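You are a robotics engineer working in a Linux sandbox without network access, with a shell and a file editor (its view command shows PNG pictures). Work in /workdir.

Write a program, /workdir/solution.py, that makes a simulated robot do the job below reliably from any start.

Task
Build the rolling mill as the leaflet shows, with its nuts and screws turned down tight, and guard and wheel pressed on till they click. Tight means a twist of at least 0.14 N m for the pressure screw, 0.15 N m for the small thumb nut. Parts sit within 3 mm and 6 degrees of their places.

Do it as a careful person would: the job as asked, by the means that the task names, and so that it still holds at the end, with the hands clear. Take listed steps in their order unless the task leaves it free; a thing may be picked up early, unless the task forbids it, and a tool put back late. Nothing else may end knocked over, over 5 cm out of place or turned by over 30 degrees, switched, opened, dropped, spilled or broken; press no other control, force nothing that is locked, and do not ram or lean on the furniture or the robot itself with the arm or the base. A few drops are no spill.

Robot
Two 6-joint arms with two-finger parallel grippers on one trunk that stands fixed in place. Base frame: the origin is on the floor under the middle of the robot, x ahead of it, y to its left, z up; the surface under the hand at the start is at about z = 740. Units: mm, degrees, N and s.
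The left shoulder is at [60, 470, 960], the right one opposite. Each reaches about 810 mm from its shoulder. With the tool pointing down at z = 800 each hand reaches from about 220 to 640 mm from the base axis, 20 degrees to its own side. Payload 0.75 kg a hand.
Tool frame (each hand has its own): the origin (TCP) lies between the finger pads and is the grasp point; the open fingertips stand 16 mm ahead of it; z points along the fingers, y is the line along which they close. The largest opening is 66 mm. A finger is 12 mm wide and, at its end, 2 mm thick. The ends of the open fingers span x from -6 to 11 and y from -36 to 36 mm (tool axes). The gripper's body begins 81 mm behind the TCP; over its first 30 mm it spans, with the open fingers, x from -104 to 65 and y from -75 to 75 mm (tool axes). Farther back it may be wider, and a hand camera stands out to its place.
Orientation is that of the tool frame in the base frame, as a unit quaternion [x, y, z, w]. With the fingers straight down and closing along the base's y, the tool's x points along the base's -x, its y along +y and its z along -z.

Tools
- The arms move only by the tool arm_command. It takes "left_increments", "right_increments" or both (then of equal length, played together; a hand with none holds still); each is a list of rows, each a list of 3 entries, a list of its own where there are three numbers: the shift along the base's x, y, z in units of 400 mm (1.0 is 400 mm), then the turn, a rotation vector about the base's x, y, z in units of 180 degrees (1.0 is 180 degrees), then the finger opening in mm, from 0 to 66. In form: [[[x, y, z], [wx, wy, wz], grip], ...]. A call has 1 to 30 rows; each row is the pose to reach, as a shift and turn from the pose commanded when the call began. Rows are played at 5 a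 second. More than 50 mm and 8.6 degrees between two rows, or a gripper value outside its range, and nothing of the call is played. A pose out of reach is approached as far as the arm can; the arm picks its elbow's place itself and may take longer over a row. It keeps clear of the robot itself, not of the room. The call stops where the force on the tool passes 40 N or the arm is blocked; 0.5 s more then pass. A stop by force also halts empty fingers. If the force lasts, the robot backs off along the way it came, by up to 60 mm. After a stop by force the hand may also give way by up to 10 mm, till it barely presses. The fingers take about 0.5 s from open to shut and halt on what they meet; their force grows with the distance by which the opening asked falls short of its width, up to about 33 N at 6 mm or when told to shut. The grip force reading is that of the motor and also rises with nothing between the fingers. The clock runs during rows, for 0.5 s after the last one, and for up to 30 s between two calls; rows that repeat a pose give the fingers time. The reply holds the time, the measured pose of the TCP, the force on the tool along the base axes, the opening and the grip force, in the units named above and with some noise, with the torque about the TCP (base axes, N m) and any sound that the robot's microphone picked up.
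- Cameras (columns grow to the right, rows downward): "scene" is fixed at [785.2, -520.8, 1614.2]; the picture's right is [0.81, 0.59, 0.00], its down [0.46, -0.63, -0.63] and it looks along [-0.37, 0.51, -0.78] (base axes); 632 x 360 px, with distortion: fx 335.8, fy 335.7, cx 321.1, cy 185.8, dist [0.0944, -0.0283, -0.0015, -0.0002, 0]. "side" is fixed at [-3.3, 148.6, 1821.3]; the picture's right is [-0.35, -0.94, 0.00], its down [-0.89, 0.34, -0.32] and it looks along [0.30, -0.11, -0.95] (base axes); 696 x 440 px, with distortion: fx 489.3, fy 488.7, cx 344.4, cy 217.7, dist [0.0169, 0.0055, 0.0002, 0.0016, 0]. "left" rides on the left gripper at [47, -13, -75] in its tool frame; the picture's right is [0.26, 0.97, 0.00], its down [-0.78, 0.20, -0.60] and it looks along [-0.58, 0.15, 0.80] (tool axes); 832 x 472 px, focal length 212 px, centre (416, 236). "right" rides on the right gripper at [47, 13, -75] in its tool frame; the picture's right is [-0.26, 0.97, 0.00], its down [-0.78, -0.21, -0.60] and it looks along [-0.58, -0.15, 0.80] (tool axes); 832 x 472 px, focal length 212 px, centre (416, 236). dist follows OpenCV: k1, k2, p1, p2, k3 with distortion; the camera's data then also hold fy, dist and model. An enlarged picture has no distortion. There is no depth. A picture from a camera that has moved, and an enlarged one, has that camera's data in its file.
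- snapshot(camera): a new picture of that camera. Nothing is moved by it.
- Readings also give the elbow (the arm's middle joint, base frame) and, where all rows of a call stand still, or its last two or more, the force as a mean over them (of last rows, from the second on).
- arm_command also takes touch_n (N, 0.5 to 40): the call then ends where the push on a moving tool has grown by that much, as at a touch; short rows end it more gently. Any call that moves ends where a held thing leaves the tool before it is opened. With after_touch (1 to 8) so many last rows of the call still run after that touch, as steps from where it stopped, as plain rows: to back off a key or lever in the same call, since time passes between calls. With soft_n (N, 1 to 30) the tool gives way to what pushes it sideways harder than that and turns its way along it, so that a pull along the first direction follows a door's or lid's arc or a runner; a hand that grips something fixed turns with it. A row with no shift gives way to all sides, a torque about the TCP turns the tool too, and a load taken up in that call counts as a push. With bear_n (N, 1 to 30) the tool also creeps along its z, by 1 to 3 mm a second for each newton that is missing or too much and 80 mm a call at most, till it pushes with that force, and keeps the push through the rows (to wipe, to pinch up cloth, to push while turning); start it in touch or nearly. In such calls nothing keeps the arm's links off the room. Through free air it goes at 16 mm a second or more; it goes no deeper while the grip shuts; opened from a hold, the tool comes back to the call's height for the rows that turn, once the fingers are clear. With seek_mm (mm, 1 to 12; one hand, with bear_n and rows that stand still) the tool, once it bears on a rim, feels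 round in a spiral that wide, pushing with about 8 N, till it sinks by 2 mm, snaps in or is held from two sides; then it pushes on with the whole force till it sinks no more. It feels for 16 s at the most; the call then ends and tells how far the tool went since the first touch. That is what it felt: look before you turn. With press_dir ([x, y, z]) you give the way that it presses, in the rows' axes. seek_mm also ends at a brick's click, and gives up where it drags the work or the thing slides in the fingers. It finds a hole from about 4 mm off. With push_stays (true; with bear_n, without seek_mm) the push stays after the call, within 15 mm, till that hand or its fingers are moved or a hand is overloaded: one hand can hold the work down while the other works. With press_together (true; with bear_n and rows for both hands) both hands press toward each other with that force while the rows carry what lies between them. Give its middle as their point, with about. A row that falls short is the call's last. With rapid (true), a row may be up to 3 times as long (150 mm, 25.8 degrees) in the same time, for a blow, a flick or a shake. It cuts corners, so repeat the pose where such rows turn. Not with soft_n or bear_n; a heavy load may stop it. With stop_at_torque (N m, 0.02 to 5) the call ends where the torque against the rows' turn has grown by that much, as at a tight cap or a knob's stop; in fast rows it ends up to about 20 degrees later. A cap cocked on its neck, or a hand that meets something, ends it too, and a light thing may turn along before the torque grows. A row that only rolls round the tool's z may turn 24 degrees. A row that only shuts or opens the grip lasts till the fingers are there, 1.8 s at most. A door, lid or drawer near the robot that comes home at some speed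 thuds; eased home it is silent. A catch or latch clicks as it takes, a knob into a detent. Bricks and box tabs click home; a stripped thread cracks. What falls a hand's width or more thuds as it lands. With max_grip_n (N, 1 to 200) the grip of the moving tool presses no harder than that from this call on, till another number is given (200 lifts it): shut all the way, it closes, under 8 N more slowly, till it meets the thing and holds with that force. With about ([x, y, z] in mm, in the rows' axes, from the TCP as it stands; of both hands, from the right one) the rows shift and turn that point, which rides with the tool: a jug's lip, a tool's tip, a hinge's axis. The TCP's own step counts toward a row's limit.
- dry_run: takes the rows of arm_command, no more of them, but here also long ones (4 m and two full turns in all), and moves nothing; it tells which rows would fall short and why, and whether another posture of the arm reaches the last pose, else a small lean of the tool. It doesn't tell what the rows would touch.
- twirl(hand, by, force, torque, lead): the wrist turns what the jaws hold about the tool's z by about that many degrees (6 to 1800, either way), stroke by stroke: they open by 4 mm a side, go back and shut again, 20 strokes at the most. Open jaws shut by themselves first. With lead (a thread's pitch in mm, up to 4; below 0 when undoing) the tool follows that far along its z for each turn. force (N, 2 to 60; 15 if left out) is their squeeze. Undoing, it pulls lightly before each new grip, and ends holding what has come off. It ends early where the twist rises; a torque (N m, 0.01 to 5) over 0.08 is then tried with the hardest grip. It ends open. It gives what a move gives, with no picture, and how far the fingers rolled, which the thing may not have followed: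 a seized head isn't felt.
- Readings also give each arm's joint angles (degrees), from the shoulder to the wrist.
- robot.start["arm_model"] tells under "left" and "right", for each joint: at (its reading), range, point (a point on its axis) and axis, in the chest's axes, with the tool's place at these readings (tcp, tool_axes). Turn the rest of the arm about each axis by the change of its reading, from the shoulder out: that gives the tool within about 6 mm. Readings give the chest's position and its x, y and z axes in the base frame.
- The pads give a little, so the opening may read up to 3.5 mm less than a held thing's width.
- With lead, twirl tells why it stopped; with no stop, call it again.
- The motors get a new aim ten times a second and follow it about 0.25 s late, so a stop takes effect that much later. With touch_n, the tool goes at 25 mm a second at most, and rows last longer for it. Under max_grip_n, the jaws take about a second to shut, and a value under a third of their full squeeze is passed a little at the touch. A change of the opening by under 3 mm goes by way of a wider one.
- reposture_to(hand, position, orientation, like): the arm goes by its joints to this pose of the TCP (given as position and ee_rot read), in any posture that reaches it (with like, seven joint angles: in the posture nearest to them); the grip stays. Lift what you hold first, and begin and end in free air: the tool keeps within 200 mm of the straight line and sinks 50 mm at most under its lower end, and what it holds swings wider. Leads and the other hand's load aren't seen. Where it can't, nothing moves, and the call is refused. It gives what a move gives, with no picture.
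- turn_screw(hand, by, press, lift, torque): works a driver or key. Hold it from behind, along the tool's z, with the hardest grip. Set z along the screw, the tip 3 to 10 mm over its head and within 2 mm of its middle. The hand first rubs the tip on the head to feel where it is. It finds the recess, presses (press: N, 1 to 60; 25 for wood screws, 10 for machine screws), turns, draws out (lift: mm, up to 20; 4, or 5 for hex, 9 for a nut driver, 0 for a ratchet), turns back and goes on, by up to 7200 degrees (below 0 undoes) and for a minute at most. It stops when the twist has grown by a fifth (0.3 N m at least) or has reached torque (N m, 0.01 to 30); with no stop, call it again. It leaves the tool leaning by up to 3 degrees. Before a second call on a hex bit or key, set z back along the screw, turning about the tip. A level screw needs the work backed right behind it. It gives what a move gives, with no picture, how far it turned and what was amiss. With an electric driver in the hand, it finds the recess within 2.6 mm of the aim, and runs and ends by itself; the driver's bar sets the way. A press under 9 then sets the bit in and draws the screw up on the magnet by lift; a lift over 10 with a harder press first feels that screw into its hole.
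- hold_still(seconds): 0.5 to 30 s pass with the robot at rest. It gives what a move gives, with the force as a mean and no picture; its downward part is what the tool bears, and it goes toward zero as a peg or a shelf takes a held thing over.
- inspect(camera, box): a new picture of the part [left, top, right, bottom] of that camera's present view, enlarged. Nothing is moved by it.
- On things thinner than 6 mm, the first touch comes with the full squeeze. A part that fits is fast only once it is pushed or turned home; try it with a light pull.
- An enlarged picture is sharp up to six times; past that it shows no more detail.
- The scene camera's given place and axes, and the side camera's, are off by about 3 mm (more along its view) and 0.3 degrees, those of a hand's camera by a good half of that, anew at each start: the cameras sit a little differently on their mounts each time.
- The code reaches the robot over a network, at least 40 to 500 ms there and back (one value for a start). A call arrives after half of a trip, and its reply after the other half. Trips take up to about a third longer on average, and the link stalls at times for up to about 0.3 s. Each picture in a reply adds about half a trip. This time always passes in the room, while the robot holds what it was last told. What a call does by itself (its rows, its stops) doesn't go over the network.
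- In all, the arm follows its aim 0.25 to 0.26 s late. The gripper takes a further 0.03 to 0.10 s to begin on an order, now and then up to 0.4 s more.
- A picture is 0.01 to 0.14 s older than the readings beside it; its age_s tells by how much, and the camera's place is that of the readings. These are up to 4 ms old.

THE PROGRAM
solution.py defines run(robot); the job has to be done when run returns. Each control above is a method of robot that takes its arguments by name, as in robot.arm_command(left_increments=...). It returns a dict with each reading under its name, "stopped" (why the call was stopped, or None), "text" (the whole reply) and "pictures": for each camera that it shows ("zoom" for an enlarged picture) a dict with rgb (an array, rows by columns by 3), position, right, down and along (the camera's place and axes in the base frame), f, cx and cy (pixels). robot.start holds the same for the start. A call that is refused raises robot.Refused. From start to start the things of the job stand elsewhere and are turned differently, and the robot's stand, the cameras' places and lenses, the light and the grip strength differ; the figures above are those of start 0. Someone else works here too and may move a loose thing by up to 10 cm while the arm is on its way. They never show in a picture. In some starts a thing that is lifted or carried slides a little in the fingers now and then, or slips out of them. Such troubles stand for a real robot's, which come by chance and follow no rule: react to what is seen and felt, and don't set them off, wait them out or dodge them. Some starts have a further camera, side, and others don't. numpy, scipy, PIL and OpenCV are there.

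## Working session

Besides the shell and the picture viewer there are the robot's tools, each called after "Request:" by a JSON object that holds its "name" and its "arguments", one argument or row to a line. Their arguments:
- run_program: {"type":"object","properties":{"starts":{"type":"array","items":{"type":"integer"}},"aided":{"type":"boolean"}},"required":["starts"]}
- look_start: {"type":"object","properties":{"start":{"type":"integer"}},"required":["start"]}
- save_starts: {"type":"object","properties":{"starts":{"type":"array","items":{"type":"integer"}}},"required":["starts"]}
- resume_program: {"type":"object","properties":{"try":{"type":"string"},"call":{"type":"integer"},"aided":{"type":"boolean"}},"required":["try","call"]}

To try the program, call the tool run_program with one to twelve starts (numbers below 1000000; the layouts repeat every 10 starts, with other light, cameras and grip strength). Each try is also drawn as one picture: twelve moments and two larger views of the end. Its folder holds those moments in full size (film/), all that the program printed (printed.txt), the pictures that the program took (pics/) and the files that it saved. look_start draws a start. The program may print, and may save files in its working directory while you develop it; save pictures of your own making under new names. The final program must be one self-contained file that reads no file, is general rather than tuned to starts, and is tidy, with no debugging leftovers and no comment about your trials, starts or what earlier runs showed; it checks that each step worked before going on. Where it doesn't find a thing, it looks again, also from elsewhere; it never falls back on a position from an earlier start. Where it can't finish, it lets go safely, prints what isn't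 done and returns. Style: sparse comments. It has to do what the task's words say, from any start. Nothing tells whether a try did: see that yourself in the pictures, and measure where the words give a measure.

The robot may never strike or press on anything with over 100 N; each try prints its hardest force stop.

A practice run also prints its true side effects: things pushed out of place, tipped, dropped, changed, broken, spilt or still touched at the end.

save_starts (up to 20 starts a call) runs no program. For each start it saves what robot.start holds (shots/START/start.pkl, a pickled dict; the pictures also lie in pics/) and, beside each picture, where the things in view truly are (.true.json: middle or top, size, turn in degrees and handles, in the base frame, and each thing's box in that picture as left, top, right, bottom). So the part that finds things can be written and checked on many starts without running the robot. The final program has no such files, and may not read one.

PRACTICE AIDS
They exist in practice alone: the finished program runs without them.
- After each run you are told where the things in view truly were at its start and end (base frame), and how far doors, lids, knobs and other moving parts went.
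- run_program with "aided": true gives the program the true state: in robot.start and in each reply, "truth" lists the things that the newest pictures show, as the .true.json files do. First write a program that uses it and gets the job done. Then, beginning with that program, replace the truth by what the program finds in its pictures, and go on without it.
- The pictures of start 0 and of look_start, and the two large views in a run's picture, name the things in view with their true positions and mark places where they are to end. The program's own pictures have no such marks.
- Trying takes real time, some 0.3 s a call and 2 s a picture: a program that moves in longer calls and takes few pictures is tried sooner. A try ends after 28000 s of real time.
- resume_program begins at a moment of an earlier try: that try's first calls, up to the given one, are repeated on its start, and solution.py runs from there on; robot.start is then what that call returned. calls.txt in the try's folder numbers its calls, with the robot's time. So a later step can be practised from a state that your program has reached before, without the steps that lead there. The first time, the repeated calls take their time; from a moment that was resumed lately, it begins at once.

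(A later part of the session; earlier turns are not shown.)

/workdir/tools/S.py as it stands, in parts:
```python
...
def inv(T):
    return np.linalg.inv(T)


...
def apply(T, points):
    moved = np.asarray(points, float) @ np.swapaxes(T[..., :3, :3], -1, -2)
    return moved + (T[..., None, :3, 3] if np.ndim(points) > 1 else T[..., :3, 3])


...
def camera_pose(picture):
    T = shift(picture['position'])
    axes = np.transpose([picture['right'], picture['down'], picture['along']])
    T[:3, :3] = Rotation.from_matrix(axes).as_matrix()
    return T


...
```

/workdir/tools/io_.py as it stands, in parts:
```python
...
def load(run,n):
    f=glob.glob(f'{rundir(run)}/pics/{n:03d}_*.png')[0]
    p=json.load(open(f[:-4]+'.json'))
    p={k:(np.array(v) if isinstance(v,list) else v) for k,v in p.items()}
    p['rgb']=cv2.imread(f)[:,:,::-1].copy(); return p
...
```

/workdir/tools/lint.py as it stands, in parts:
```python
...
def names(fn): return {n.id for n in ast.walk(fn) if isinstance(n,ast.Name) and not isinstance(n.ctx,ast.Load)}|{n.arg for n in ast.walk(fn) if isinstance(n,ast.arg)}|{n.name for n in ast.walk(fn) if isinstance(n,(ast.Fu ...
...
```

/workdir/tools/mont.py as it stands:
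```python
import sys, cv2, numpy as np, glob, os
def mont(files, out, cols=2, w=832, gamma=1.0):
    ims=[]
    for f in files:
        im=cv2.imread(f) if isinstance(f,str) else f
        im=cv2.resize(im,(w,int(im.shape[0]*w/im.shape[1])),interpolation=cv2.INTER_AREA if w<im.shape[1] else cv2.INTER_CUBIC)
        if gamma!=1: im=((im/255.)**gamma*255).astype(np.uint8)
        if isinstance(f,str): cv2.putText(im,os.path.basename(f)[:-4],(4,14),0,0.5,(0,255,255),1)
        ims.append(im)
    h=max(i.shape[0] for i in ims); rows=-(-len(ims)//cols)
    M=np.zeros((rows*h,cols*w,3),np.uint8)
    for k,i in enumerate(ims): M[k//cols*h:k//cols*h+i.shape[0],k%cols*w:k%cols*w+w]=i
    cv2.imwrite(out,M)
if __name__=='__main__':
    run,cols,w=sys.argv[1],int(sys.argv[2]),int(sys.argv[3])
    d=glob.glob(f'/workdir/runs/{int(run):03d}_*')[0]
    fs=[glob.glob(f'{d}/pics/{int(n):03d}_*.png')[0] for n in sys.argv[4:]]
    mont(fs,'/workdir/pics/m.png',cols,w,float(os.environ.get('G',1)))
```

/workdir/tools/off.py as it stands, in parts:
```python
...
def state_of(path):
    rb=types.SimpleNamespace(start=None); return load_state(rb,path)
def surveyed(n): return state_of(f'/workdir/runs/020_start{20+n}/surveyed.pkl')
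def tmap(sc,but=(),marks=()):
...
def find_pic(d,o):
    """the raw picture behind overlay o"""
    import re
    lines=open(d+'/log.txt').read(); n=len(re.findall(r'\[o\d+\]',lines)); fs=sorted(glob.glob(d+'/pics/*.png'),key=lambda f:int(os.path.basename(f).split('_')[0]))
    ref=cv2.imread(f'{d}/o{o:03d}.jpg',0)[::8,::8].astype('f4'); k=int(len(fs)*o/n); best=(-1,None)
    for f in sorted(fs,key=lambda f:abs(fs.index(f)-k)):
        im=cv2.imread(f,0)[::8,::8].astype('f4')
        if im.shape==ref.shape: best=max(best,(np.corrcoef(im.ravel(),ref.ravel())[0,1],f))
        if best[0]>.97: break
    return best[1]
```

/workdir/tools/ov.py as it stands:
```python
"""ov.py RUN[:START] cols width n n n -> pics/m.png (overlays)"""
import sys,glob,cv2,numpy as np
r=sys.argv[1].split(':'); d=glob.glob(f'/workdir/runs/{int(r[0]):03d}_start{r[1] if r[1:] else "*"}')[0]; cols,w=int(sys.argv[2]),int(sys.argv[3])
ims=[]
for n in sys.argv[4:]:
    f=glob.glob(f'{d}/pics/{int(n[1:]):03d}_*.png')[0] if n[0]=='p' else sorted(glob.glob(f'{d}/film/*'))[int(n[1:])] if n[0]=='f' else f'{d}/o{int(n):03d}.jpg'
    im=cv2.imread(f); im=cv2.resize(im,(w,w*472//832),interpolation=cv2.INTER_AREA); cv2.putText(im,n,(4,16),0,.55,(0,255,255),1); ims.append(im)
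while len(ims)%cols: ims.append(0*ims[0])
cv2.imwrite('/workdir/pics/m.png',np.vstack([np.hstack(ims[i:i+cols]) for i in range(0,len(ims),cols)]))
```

```bash
cd /workdir && cat src/25_finding.py; cat src/20_vision.py
```

```text
# ---------------------------------------------------------------- telling parts apart

class Part:
    """pose is in the base frame while the part lies loose; seat, on the frame, once it is fitted.

    lead is the evidence that it lies this way round rather than as its lookalike.
    """

    def __init__(self, kind, pose, quality, view, lead=0.0):
        self.kind, self.pose, self.quality, self.lead = kind, pose, quality, lead
        self.seat, self.examined, self.way_out = None, False, 40 * Z
        ray = self.middle - view.pose[:3, 3]
        self.spread = (0.014 * norm(ray)) ** 2 * np.eye(3) + 0.04 ** 2 * np.outer(ray, ray)
        self.view = view  # DEV

    @property
    def thing(self):
        return self.kind.shape, self.pose

    @property
    def middle(self):
        return apply(self.pose, self.kind.shape.centre)

    def correct(self, offset, spread):
        gain = self.spread @ np.linalg.inv(self.spread + spread)
        self.pose, self.spread = shift(gain @ offset) @ self.pose, self.spread - gain @ self.spread

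    def ground(self):
        """Draws the estimate along its line of sight to about the table's height."""
        if self.kind not in (LONG, SHORT):
            lowest = apply(self.pose, self.kind.shape.corners)[:, 2].min()
            self.correct(Z * (TABLE + 6 - lowest), np.diag([1e6, 1e6, 36]))

    def belief(self, pose):
        """What speaks for that pose being the right way round, or against it."""
        if self.kind not in LOOKALIKES:
            return 0.0
        axis = LOOKALIKES[self.kind][1]
        along = self.pose[:3, axis] @ pose[:3, axis]
        return min(self.lead, 60) * np.sign(along) * (abs(along) > 0.7)

    def same_as(self, other):
        gap = other.middle - self.middle
        spread = self.spread + other.spread + (self.kind.shape.radius / 8) ** 2 * np.eye(3)
        return self.kind.colour == other.kind.colour and gap @ np.linalg.solve(spread, gap) < 11


def righted(kind, fit, view, others, belief=0.0):
    """The fit or that of its lookalike, whichever has more to show for itself, and by how much."""
    if kind not in LOOKALIKES:
        return fit, np.inf
    rival = Fit(kind.shape, fit.pose @ LOOKALIKES[kind][0], [view], 2, others)
    lead = fit.evidence - rival.evidence + belief
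    log('   righted', kind.name, fit.evidence - rival.evidence, belief)  # DEV
    return fit if lead >= 0 else rival, abs(lead)


def likeness(kind, fit, view, mask, others, in_sight=0.85):
    """0 to 1: the edges match, the colour fills the outline, and it stops there."""
    if not fit.score or apply(fit.pose, kind.shape.corners)[:, 2].min() < TABLE - 14:
        return 0.0
    scale = view.scale(apply(fit.pose, kind.shape.centre))
    body = view.silhouette((kind.shape, fit.pose))
    free = view.uncovered(others)
    inside = (body > 0) & free
    around = (grown(body, 3.5 * scale) > grown(body, scale)) & free
    if not inside.any() or not around.any():
        return 0.0
    fit.info = (fit.score, mask[inside].mean(), mask[around].mean(), fit.seen)  # DEV
    return fit.score * np.sqrt(mask[inside].mean()) * (1 - mask[around].mean()) * min(fit.seen / in_sight, 1)


def presence(kind, fit, views, others):
    """Like likeness, for a part among other things: the edges match, and what shows of it has its colour."""
    points, shades = apply(fit.pose, kind.shape.body), []
    for view in views:
        columns, rows = np.round(view.project(points[view.sees(points, others)])).astype(int).T
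        shades += list(view.shade(kind.colour)[rows, columns])
    fit.info = (fit.score, np.mean(shades or 0), len(shades) / len(points) / len(views))  # DEV
    return fit.score * np.sqrt(np.mean(shades or 0)) * min(4 * len(shades) / len(points) / len(views), 1)


def hunt(kind, views, others, place):
    """The presence and best fit of a part, in any attitude, where several views of a place agree on its colour."""
    shape, cells = kind.shape, place + np.moveaxis(np.mgrid[-130:131:4, -130:131:4, 2:180:4], 0, -1)
    points, votes, chance = cells.reshape(-1, 3), 0, np.random.default_rng(0)
    like = [k.shape for k in KINDS if k.colour == kind.colour or {k.colour, kind.colour} == {'brass', 'copper'}]
    kin = [thing for thing in others if thing[0] in like]
    for view in views:
        chart = np.where(view.shade(kind.colour), 1, np.where(view.uncovered(others), -1, -0.3))
        pixels = view.project(points).reshape(len(cells), -1, 2).astype('f4')
        votes += cv2.remap((chart * view.uncovered(kin, 1)).astype('f4'), pixels, None, cv2.INTER_LINEAR).ravel()
    for other, T in others:
        near = (votes > 0) & (norm(points - apply(T, other.centre), axis=1) < other.radius)
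        for at in np.array_split(np.flatnonzero(near), 9):
            votes[at[other.distance(apply(inv(T), points[at])) < -1]] = -1
    votes = votes.reshape(cells.shape[:3]) / len(views)

    def support(poses):
        at = (apply(poses, shape.body) - cells[0, 0, 0]) / 4
        return ndimage.map_coordinates(votes, np.moveaxis(at, -1, 0), order=1, cval=-0.5).mean(-1)

    def scattered(poses, count, degrees, mm):
        moves = shift(chance.normal(0, mm, (count, len(poses), 3)))
        moves[..., :3, :3] = Rotation.from_rotvec(chance.normal(0, degrees, (count * len(poses), 3)), degrees=True) \
            .as_matrix().reshape(count, -1, 3, 3)
        return poses @ about(shape.centre, moves)

    heaps = ndimage.gaussian_filter(np.maximum(votes, 0) ** 2, 2)
    peaks = np.flatnonzero(heaps == ndimage.maximum_filter(heaps, 7))
    seeds = points[peaks[np.argsort(-heaps.ravel()[peaks])[:3]]]
    poses = scattered(shift(seeds - shape.centre), 900, 200, shape.radius / 6).reshape(-1, 4, 4)
    poses = poses[np.argsort(-support(poses))[:60]]
    for spread in np.geomspace(1, 0.15, 8):
        tries = np.r_[[poses], scattered(poses, 24, 15 * spread, 5 * spread)]
        poses = tries[support(tries).argmax(0), np.arange(len(poses))]
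    fits = []
    for T in poses[np.argsort(-support(poses))]:
        if len(fits) < 10 and not any(kind.same_pose(T, start) for start, _ in fits):
            fits.append((T, Fit(shape, T, views, 4, others)))
    log('  hunt', kind.name, seeds.tolist(), [(round(float(support(T)), 2), round(float(presence(kind, f, views, others)), 2)) for T, f in fits])  # DEV
    return max(((presence(kind, fit, views, others), fit) for _, fit in fits), key=first)


def blob_area(view, blob):
    return blob.sum() / view.scale(view.ground(np.argwhere(blob).mean(0)[::-1], TABLE + 15)) ** 2


def part_sized(view, blob, masks):
    if not 90 < blob_area(view, blob) < 14000 or not grown(blob, -1).any():
        return False
    return (masks['table'] | masks['wood'])[grown(blob, 4) > grown(blob, 1)].mean() > 0.25


def recognise(view, mask, blob, kinds, others):
    """The kind, fit and likeness that account best for a blob: lying flat or, failing that, leaning."""
    kinds = [kind for kind in kinds if blob_area(view, blob) > 0.25 * kind.shape.radius ** 2]
    found = []
    for leaning in (False, True):
        for kind in kinds:
            for fit in search(kind.shape, view, mask, blob, kind.attitudes(leaning), others, 3, TABLE + 5):
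                share = view.silhouette((kind.shape, fit.pose))[blob].mean()
                found.append((likeness(kind, fit, view, mask, others), share ** 0.3, kind, fit))
        quality, _, kind, fit = max(found, key=lambda f: f[0] * f[1], default=(0, 0, None, None))
        if not 0.25 < quality < 0.58:
            break
    log('  rec', leaning, [(f[2].name[:6], round(float(f[0]), 2)) for f in sorted(found, key=lambda f: -f[0] * f[1])[:5]], np.array(getattr(fit, 'info', 0)))  # DEV
    return (kind, fit, quality) if quality > 0.4 else None


def roller_kind(view, pose):
    """The two rollers differ only by the long one's end; None where that is out of sight."""
    points = apply(pose, grid((66, 84), 1, 1, 2))
    if view.sees(points).mean() < 0.6:
        return None
    columns, rows = np.round(view.project(points[view.sees(points)])).astype(int).T
    return LONG if colours(view)['grey'][rows, columns].mean() > 0.5 else SHORT


def carried_over(mask, view, zoom):
    """A mask of a whole view, as it lies in an enlarged part of it."""
    factor = zoom.f / view.f
    warp = np.c_[factor * np.eye(2), zoom.centre - factor * view.centre]
    return cv2.warpAffine(mask.astype('u1'), warp, zoom.rgb.shape[1::-1]) > 0

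# ---------------------------------------------------------------- pictures

class View:
    """One picture of a hand camera, or a scaled part of it."""

    def __init__(self, picture, arm):
        self.rgb, self.f = picture['rgb'], picture['f']
        self.centre = np.array([picture['cx'], picture['cy']]) - 0.5
        self.arm, self.fingers = arm, finger_shape(round(arm.gap))
        self.joints = arm.ik(camera_pose(picture) @ inv(arm.given_mount))
        self.tool, self.pose = arm.true_poses(self.joints)
        self.levels, self.masks = {}, {}

    def local(self, points):
        return (points - self.pose[:3, 3]) @ self.pose[:3, :3]

    def project(self, points):
        local = self.local(points)
        return self.centre + self.f * local[..., :2] / np.maximum(local[..., 2:], 5)

    def scale(self, point):
        """Pixels per mm at that point."""
        return self.f / max(self.local(point)[2], 5)

    def ground(self, pixels, z):
        flat = (np.asarray(pixels, float) - self.centre) / self.f
        rays = flat @ self.pose[:3, :2].T + self.pose[:3, 2]
        return self.pose[:3, 3] + rays * (z - self.pose[2, 3]) / np.minimum(rays[..., 2:], -1e-3)

    def within(self, pixels, border=3):
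        return ((pixels > border) & (pixels < np.array(self.rgb.shape[1::-1]) - border - 1)).all(-1)

    def sees(self, points, others=()):
        seen = self.within(self.project(points)) & (self.local(points)[:, 2] > 25)
        eye = self.pose[:3, 3]
        rays = unit(points - eye)
        for shape, T in [(self.fingers, self.tool), *others]:
            middle = apply(T, shape.centre) - eye
            near = seen & (norm(np.cross(rays, middle), axis=-1) < shape.radius)
            if near.any():
                seen[near] = ~shape.hides(apply(inv(T), points[near]), apply(inv(T), eye))
        return seen

    def edges(self, shape, T, others=()):
        """Visible edge points, their pixels and normals, and the share of edges not hidden."""
        points, along = shape.outline(apply(inv(T), self.pose[:3, 3]))
        points, along = apply(T, points), along @ T[:3, :3].T
        seen = self.sees(points, others)
        points, along = points[seen], along[seen]
        pixels = self.project(points)
        normals = unit(self.project(points + 0.1 * along) - pixels)[:, ::-1] * (1, -1)
        return points, pixels, normals, seen.mean() if len(seen) else 0.0

    def silhouette(self, *things):
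        canvas = np.zeros(self.rgb.shape[:2], 'u1')
        for shape, T in things:
            pixels = np.round(np.clip(self.project(apply(T, shape.corners)), -1e4, 1e4) * 8).astype('i4')
            for solid in np.split(pixels, np.cumsum([len(s) for s in shape.solids[:-1]])):
                cv2.fillConvexPoly(canvas, cv2.convexHull(solid), 1, shift=3)
        return canvas

    def uncovered(self, things=(), margin=0):
        """Where neither the fingers nor those things are in the picture."""
        return grown(self.silhouette((self.fingers, self.tool), *things), margin) == 0

    def shade(self, colour):
        """Where the picture has that colour, taking copper and brass for one."""
        masks = self.masks = self.masks or colours(self)
        return masks['copper'] | masks['brass'] if colour in ('copper', 'brass') else masks[colour]

    def aimed(self, point, scale, size):
        """A small view from the same place straight at the point, and a warp of pictures into it."""
        view = copy.copy(self)
        local = self.local(point)
        view.pose, view.f = self.pose @ swing(Z, local), scale * norm(local)
        view.centre, view.rgb = np.full(2, size // 2), np.zeros((size, size, 3), 'u1')
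        rays = np.dstack([*(np.mgrid[:size, :size][::-1] - size // 2), np.full((size, size), view.f)])
        source = self.project(apply(view.pose, rays)).astype('f4')
        blur = 0.3 + 0.4 * self.scale(point) / scale
        return view, lambda image: cv2.remap(cv2.GaussianBlur(image.astype('f4'), (0, 0), blur),
                                             source, None, cv2.INTER_LINEAR)

    def level(self, k):
        """The picture halved k times, and the contrast that its grain alone gives."""
        if k not in self.levels:
            if k:
                image = cv2.pyrDown(self.level(k - 1)[0])
            else:
                image = cv2.GaussianBlur(16 * np.sqrt(self.rgb.astype('f4') + 5), (0, 0), 0.8)
            grain = np.median(norm(image[::3, 2::3] - image[::3, :-2:3], axis=2))
            self.levels[k] = image, 1.5 * grain + 3
        return self.levels[k]

    def steps(self, pixels, normals, reach):
        """Offsets and weights of the strongest contrasts within reach along each normal."""
        k = int(np.clip(np.ceil(np.log2(reach / 10)), 0, 4))
        image, grain = self.level(k)
        count = max(3, int(np.ceil(reach / 2 ** k)))
        line = pixels[:, None] / 2 ** k + np.arange(-count - 2, count + 3)[:, None] * normals[:, None]
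        profile = 0
        for aside in (-1.5, 0, 1.5):
            grid = (line + aside * (normals[:, None, ::-1] * (1, -1))).astype('f4')
            profile = profile + cv2.remap(image, grid, None, cv2.INTER_LINEAR,
                                          borderMode=cv2.BORDER_REPLICATE) / 3
        contrast = norm(profile[:, 2:] - profile[:, :-2], axis=2)
        a, b, c = contrast[:, :-2], contrast[:, 1:-1], contrast[:, 2:]
        peaks = np.where((b > a) & (b >= c), b, 0)
        best = np.argsort(-peaks, 1)[:, :3]
        a, b, c, peaks = (np.take_along_axis(v, best, 1) for v in (a, b, c, peaks))
        offsets = best - count + np.clip(0.5 * (a - c) / (a - 2 * b + c - 1e-6), -0.5, 0.5)
        return offsets * 2 ** k, peaks ** 2 / (peaks ** 2 + grain ** 2)


def camera_pose(picture):
    T = shift(picture['position'])
    axes = np.transpose([picture['right'], picture['down'], picture['along']])
    T[:3, :3] = Rotation.from_matrix(axes).as_matrix()
    return T


ON_TABLE = np.diag([4, 4, 0, 0, 0, 0.1])


class Fit:
    """A pose drawn to the edges in some views; the prior is a weight matrix on the step from it."""

    def __init__(self, shape, start, views, reach=3.0, others=(), prior=None):
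        self.pose, self.score, self.seen, self.evidence = start, 0.0, 0.0, 0.0
        self.weight = np.zeros((6, 6))
        prior = np.zeros((6, 6)) if prior is None else prior
        damping = np.diag([(shape.radius / 57) ** 2] * 3 + [1] * 3) * 0.02
        for reach in [*np.geomspace(max(reach, 1.0), 1.0, 2 + int(np.log2(max(reach, 1)))), 0.8]:
            rows = [self.measure(shape, view, reach, others) for view in views]
            rows = [row for row in rows if row]
            if not rows:
                self.score = 0.0
                return
            slopes, offsets, strength, finest, seen = (np.concatenate(v) for v in zip(*rows))
            step, home = np.zeros(6), step_between(self.pose, start, shape.centre)
            for width in np.geomspace(reach / 2, reach / 5, 6):
                width = np.maximum(width, finest)[:, None]
                errors = (offsets - (slopes @ step)[:, None]) / width
                weights = strength * np.exp(-errors ** 2 / 2)
                weights /= (weights.sum(1, keepdims=True) + 0.2) * 12 * width ** 2
                self.weight = slopes.T @ (slopes * weights.sum(1, keepdims=True))
                step = np.linalg.solve(self.weight + prior + damping,
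                                       slopes.T @ (weights * offsets).sum(1) + prior @ home)
            self.pose = nudged(self.pose, step, shape.centre)
        support = (strength * np.exp(-errors ** 2 / 6)).max(1)
        self.score, self.seen, self.evidence = support.mean(), seen.mean(), (support - 0.4).sum() * shape.spacing

    def measure(self, shape, view, reach, others):
        points, pixels, normals, seen = view.edges(shape, self.pose, others)
        if len(points) < 15:
            return None
        middle = apply(self.pose, shape.centre)
        scale, local = view.scale(middle), view.local(points)
        offsets, strength = view.steps(pixels, normals, reach * scale)
        depth = local[:, 2:]
        push = np.c_[normals, -(normals * local[:, :2] / depth).sum(1)] @ view.pose[:3, :3].T
        slopes = np.c_[np.radians(np.cross(points - middle, push)), push]
        return slopes, offsets * depth / view.f, strength, np.full(len(points), 0.7 / scale), [seen]


def search(shape, view, mask, blob, attitudes, others=(), keep=3, floor=TABLE):
    """Fits of a shape to a blob of a mask, from those attitudes that cover and match it best."""
    seed = view.ground(np.argwhere(blob).mean(0)[::-1], floor + shape.centre[2])
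    small, warp = view.aimed(seed, 28 / shape.radius, 130)
    votes = warp(view.uncovered(others) * (2.0 * mask - 1))
    slants, nudges = slant_maps(warp(view.level(0)[0])), np.mgrid[-3:4, -3:4].reshape(2, -1).T

    def slid(T, pixels):
        middle = apply(T, shape.centre)
        return shift(small.ground(small.project(middle) + pixels, middle[2]) - middle) @ T

    def cover(T):
        stamp = small.silhouette((shape, T))
        x, y, w, h = cv2.boundingRect(stamp)
        if not w * h:
            return 0.0, T
        covers = cv2.matchTemplate(votes, stamp[y:y + h, x:x + w].astype('f4'), cv2.TM_CCORR)
        _, best, _, at = cv2.minMaxLoc(covers)
        return best, slid(T, np.subtract(at, (x, y)))

    def match(covered, T):
        _, pixels, normals, _ = small.edges(shape, T, others)
        if len(pixels) < 15:
            return 0.0, T
        at = np.clip(np.round(pixels).astype(int) + nudges[:, None], 0, 129)
        slant = np.round(np.arctan2(normals[:, 1], normals[:, 0]) * 8 / np.pi).astype(int) % 8
        matches = slants[slant, at[..., 1], at[..., 0]].mean(1)
        return matches.max() * covered, slid(T, nudges[matches.argmax()])

    def ranked(entries):
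        return [T for _, T in sorted(entries, key=lambda entry: -entry[0])]

    poses = [resting(shape, attitude, seed, floor) for attitude in attitudes]
    poses = ranked(cover(slid(T, small.centre - small.project(apply(T, shape.centre)))) for T in poses)
    poses = ranked(match(*cover(T)) for T in poses[:14 * keep])
    return [Fit(shape, T, [view], shape.radius / 9, others) for T in poses[:keep]]


def resting(shape, attitude, spot, floor=TABLE):
    about = attitude @ shift(-shape.centre)
    return shift(spot[0], spot[1], floor - apply(about, shape.corners)[:, 2].min()) @ about


def slant_maps(image):
    """For eight edge slants, how much each pixel lies on such an edge."""
    gx, gy = cv2.Sobel(image, -1, 1, 0) / 4, cv2.Sobel(image, -1, 0, 1) / 4
    maps = []
    for a in np.arange(8) * np.pi / 8:
        across = norm(gx * np.cos(a) + gy * np.sin(a), axis=2)
        contrast = np.maximum(across - norm(gy * np.cos(a) - gx * np.sin(a), axis=2), 0)
        maps.append(cv2.GaussianBlur((contrast / (contrast + 12)).astype('f4'), (0, 0), 0.7))
    return np.array(maps)


def blobs(mask, least):
    count, labels, stats, _ = cv2.connectedComponentsWithStats(mask.astype('u1'))
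    order = sorted(range(1, count), key=lambda k: -stats[k, cv2.CC_STAT_AREA])
    return [labels == k for k in order if stats[k, cv2.CC_STAT_AREA] >= least]



# Log red over green and log green over blue, taken from the table's.
HUES = {'table': [(0, 0), (-0.03, 0.02)],
        'wood': [(0.3, 0.18), (0.34, 0.26), (0.39, 0.38), (0.45, 0.5), (0.2, 0.12), (0.22, 0.04)],
        'copper': [(0.47, 0.32), (0.56, 0.38), (0.66, 0.5), (0.8, 0.72)],
        'brass': [(0.11, 0.3), (0.22, 0.45), (0.33, 0.62), (0.45, 0.85), (0.4, 1.3)],
        'red': [(0.6, 0.08), (0.8, 0.15), (1.2, 0.3)],
        'grey': [(0.08, -0.15), (0.12, -0.09)],
        'blue': [(-0.08, -0.3), (-0.25, -0.6)]}


def hue_table():
    cells = np.dstack(np.mgrid[-128:128, -128:128]) / 80
    return np.argmin([norm(cells[:, :, None] - hues, axis=3).min(2) for hues in HUES.values()], 0)


HUE_TABLE = hue_table()


def hues(view, blur):
    red, green, blue = np.moveaxis(np.log(cv2.GaussianBlur(view.rgb.astype('f4'), (0, 0), blur) + 6), -1, 0)
    return np.dstack([red - green, green - blue])


def colours(view):
    """A mask for each of the colours of HUES."""
    cells = (hues(view, 0.7 + view.f / 1500) - view.arm.table_hue) * 80 + 128.5
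    labels = HUE_TABLE[tuple(np.moveaxis(np.clip(cells, 0, 255).astype(int), -1, 0))]
    masks = {name: (labels == k).astype('u1') for k, name in enumerate(HUES)}
    light = cv2.GaussianBlur(view.rgb[..., 1], (0, 0), 1)
    usual = np.median(np.append(light[labels < 2], 100))
    masks['dark'] = masks['grey'] & (light < 0.85 * usual)
    return masks


def grown(mask, pixels):
    """Dilated by so many pixels, or eroded for a number below 0."""
    disc = cv2.getStructuringElement(cv2.MORPH_ELLIPSE, (2 * int(abs(pixels) + 0.5) + 1,) * 2)
    return (cv2.dilate if pixels > 0 else cv2.erode)(mask.astype('u1'), disc)
```

```bash
cd /workdir && sed -n 1,431p runs/042_start60/log.txt | grep -B1 "spot.*\[ *\(2[89]\|3[0-4]\)[0-9.]* *-\(1[2-9]\|20\)" | cut -c1-220 | head -70; python3 tools/ov.py 42:60 3 520 172 177 178
```

```text
 rec False [('pressu', 0.19), ('feed t', 0.25), ('feed t', 0.2), ('feed t', 0.17), ('yoke', 0.09)] [0.28 0.87 0.26 0.84]
 spot grey [ 317.62 -134.02 750. ] None
--
 rec False [('pressu', 0.09), ('pressu', 0.05), ('pressu', 0.08)] [0.26 0.89 0.63 0.93]
 spot dark [ 309.76 -144.54 750. ] None
--
 rec True [('pressu', 0.29), ('short ', 0.09), ('short ', 0.06), ('short ', 0.05), ('short ', 0.06)] [0.49 0.99 0.4 1. ]
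 spot grey [ 306.01 -158.2 750. ] None
--
 rec False [('pressu', 0.05), ('pressu', 0.09), ('pressu', 0.02), ('yoke', 0.39), ('yoke', 0.23)] [0.23 0.9 0.76 0.77]
 spot dark [ 305.75 -158.07 750. ] None
--
 rec True [('pressu', 0.4), ('pressu', 0.32), ('pressu', 0.26), ('pressu', 0.22), ('pressu', 0.17)] [0.57 0.71 0.02 0.73]
 spot grey [ 292.67 -209.02 750. ] ('pressure screw', np.float64(0.4034681904300718), array([ 300.05, -175.23, 773.19]))
--
 rec True [('pressu', 0.28), ('pressu', 0.2), ('pressu', 0.19), ('pressu', 0.16), ('pressu', 0.16)] [0.76 0.59 0. 0.4 ]
 spot dark [ 294.46 -206.24 750. ] None
--
 rec False [('feed t', 0.21), ('feed t', 0.27), ('feed t', 0.16), ('yoke', 0.08), ('yoke', 0.08)] [0.55 0.73 0.53 0.79]
 spot grey [ 317.77 -158.72 750. ] None
--
 rec False [] 0
 spot dark [ 305.61 -155.21 750. ] None
--
 rec False [('short ', 0.07), ('long r', 0.06), ('long r', 0.04), ('feed t', 0.04), ('long r', 0.04)] [0.24 0.86 0.69 1. ]
 spot grey [ 289.44 -179.61 750. ] None
--
 rec False [('pressu', 0.02), ('yoke', 0.02), ('pressu', 0.01), ('pressu', 0.0), ('yoke', 0.01)] [0.18 1. 0.88 1. ]
 spot dark [ 290.26 -147.92 750. ] None
--
 rec False [('pressu', 0.22), ('pressu', 0.14), ('feed t', 0.21), ('feed t', 0.25), ('feed t', 0.11)] [0.3 0.87 0.2 0.83]
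 spot grey [ 319.14 -132.37 750. ] None
 rec False [('pressu', 0.04), ('pressu', 0.06), ('pressu', 0.07)] [0.21 0.97 0.8 0.9 ]
 spot dark [ 318.12 -137.36 750. ] None
```

View /workdir/pics/m.png

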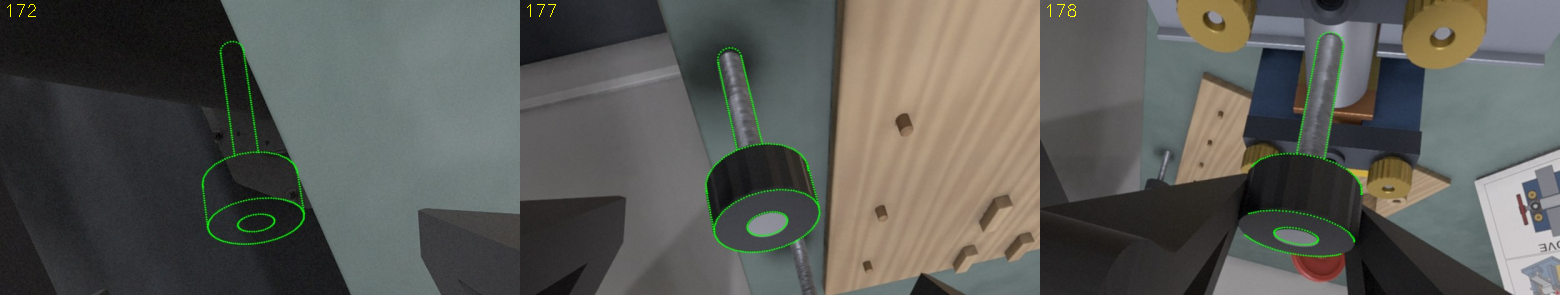

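```bash
cd /workdir/tools && cat > t32.py <<'E'
from off import *
import S
d='/workdir/runs/042_start60'; f=state_of(d+'/surveyed.pkl'); sc=f.scene
P=np.array([303,-150,780.]); ims=[]; names=[]
for fn in sorted(glob.glob(d+'/pics/*.png'),key=lambda f:int(os.path.basename(f).split('_')[0]))[:290]:
    if 'zoom' not in fn: continue
    j=json.load(open(fn[:-4]+'.json')); T=camera_pose(j); l=apply(inv(T),P); uv=np.array([j['cx'],j['cy']])+j['f']*l[:2]/l[2]
    if l[2]>0 and 150<uv[0]<680 and 60<uv[1]<420 and j['f']>500:
        im=cv2.imread(fn); cv2.putText(im,os.path.basename(fn)[:3]+str(np.round(j['position'])),(5,30),0,1,(0,255,255),2); ims.append(cv2.resize(im,(416,236))); names.append(fn)
print(len(ims)); ims=ims[:16]+[np.zeros_like(ims[0])]*(16-len(ims[:16]))
cv2.imwrite('/workdir/pics/m.png',np.vstack([np.hstack(ims[k:k+4]) for k in range(0,16,4)]))
E
python3 t32.py
```

```text
15
```

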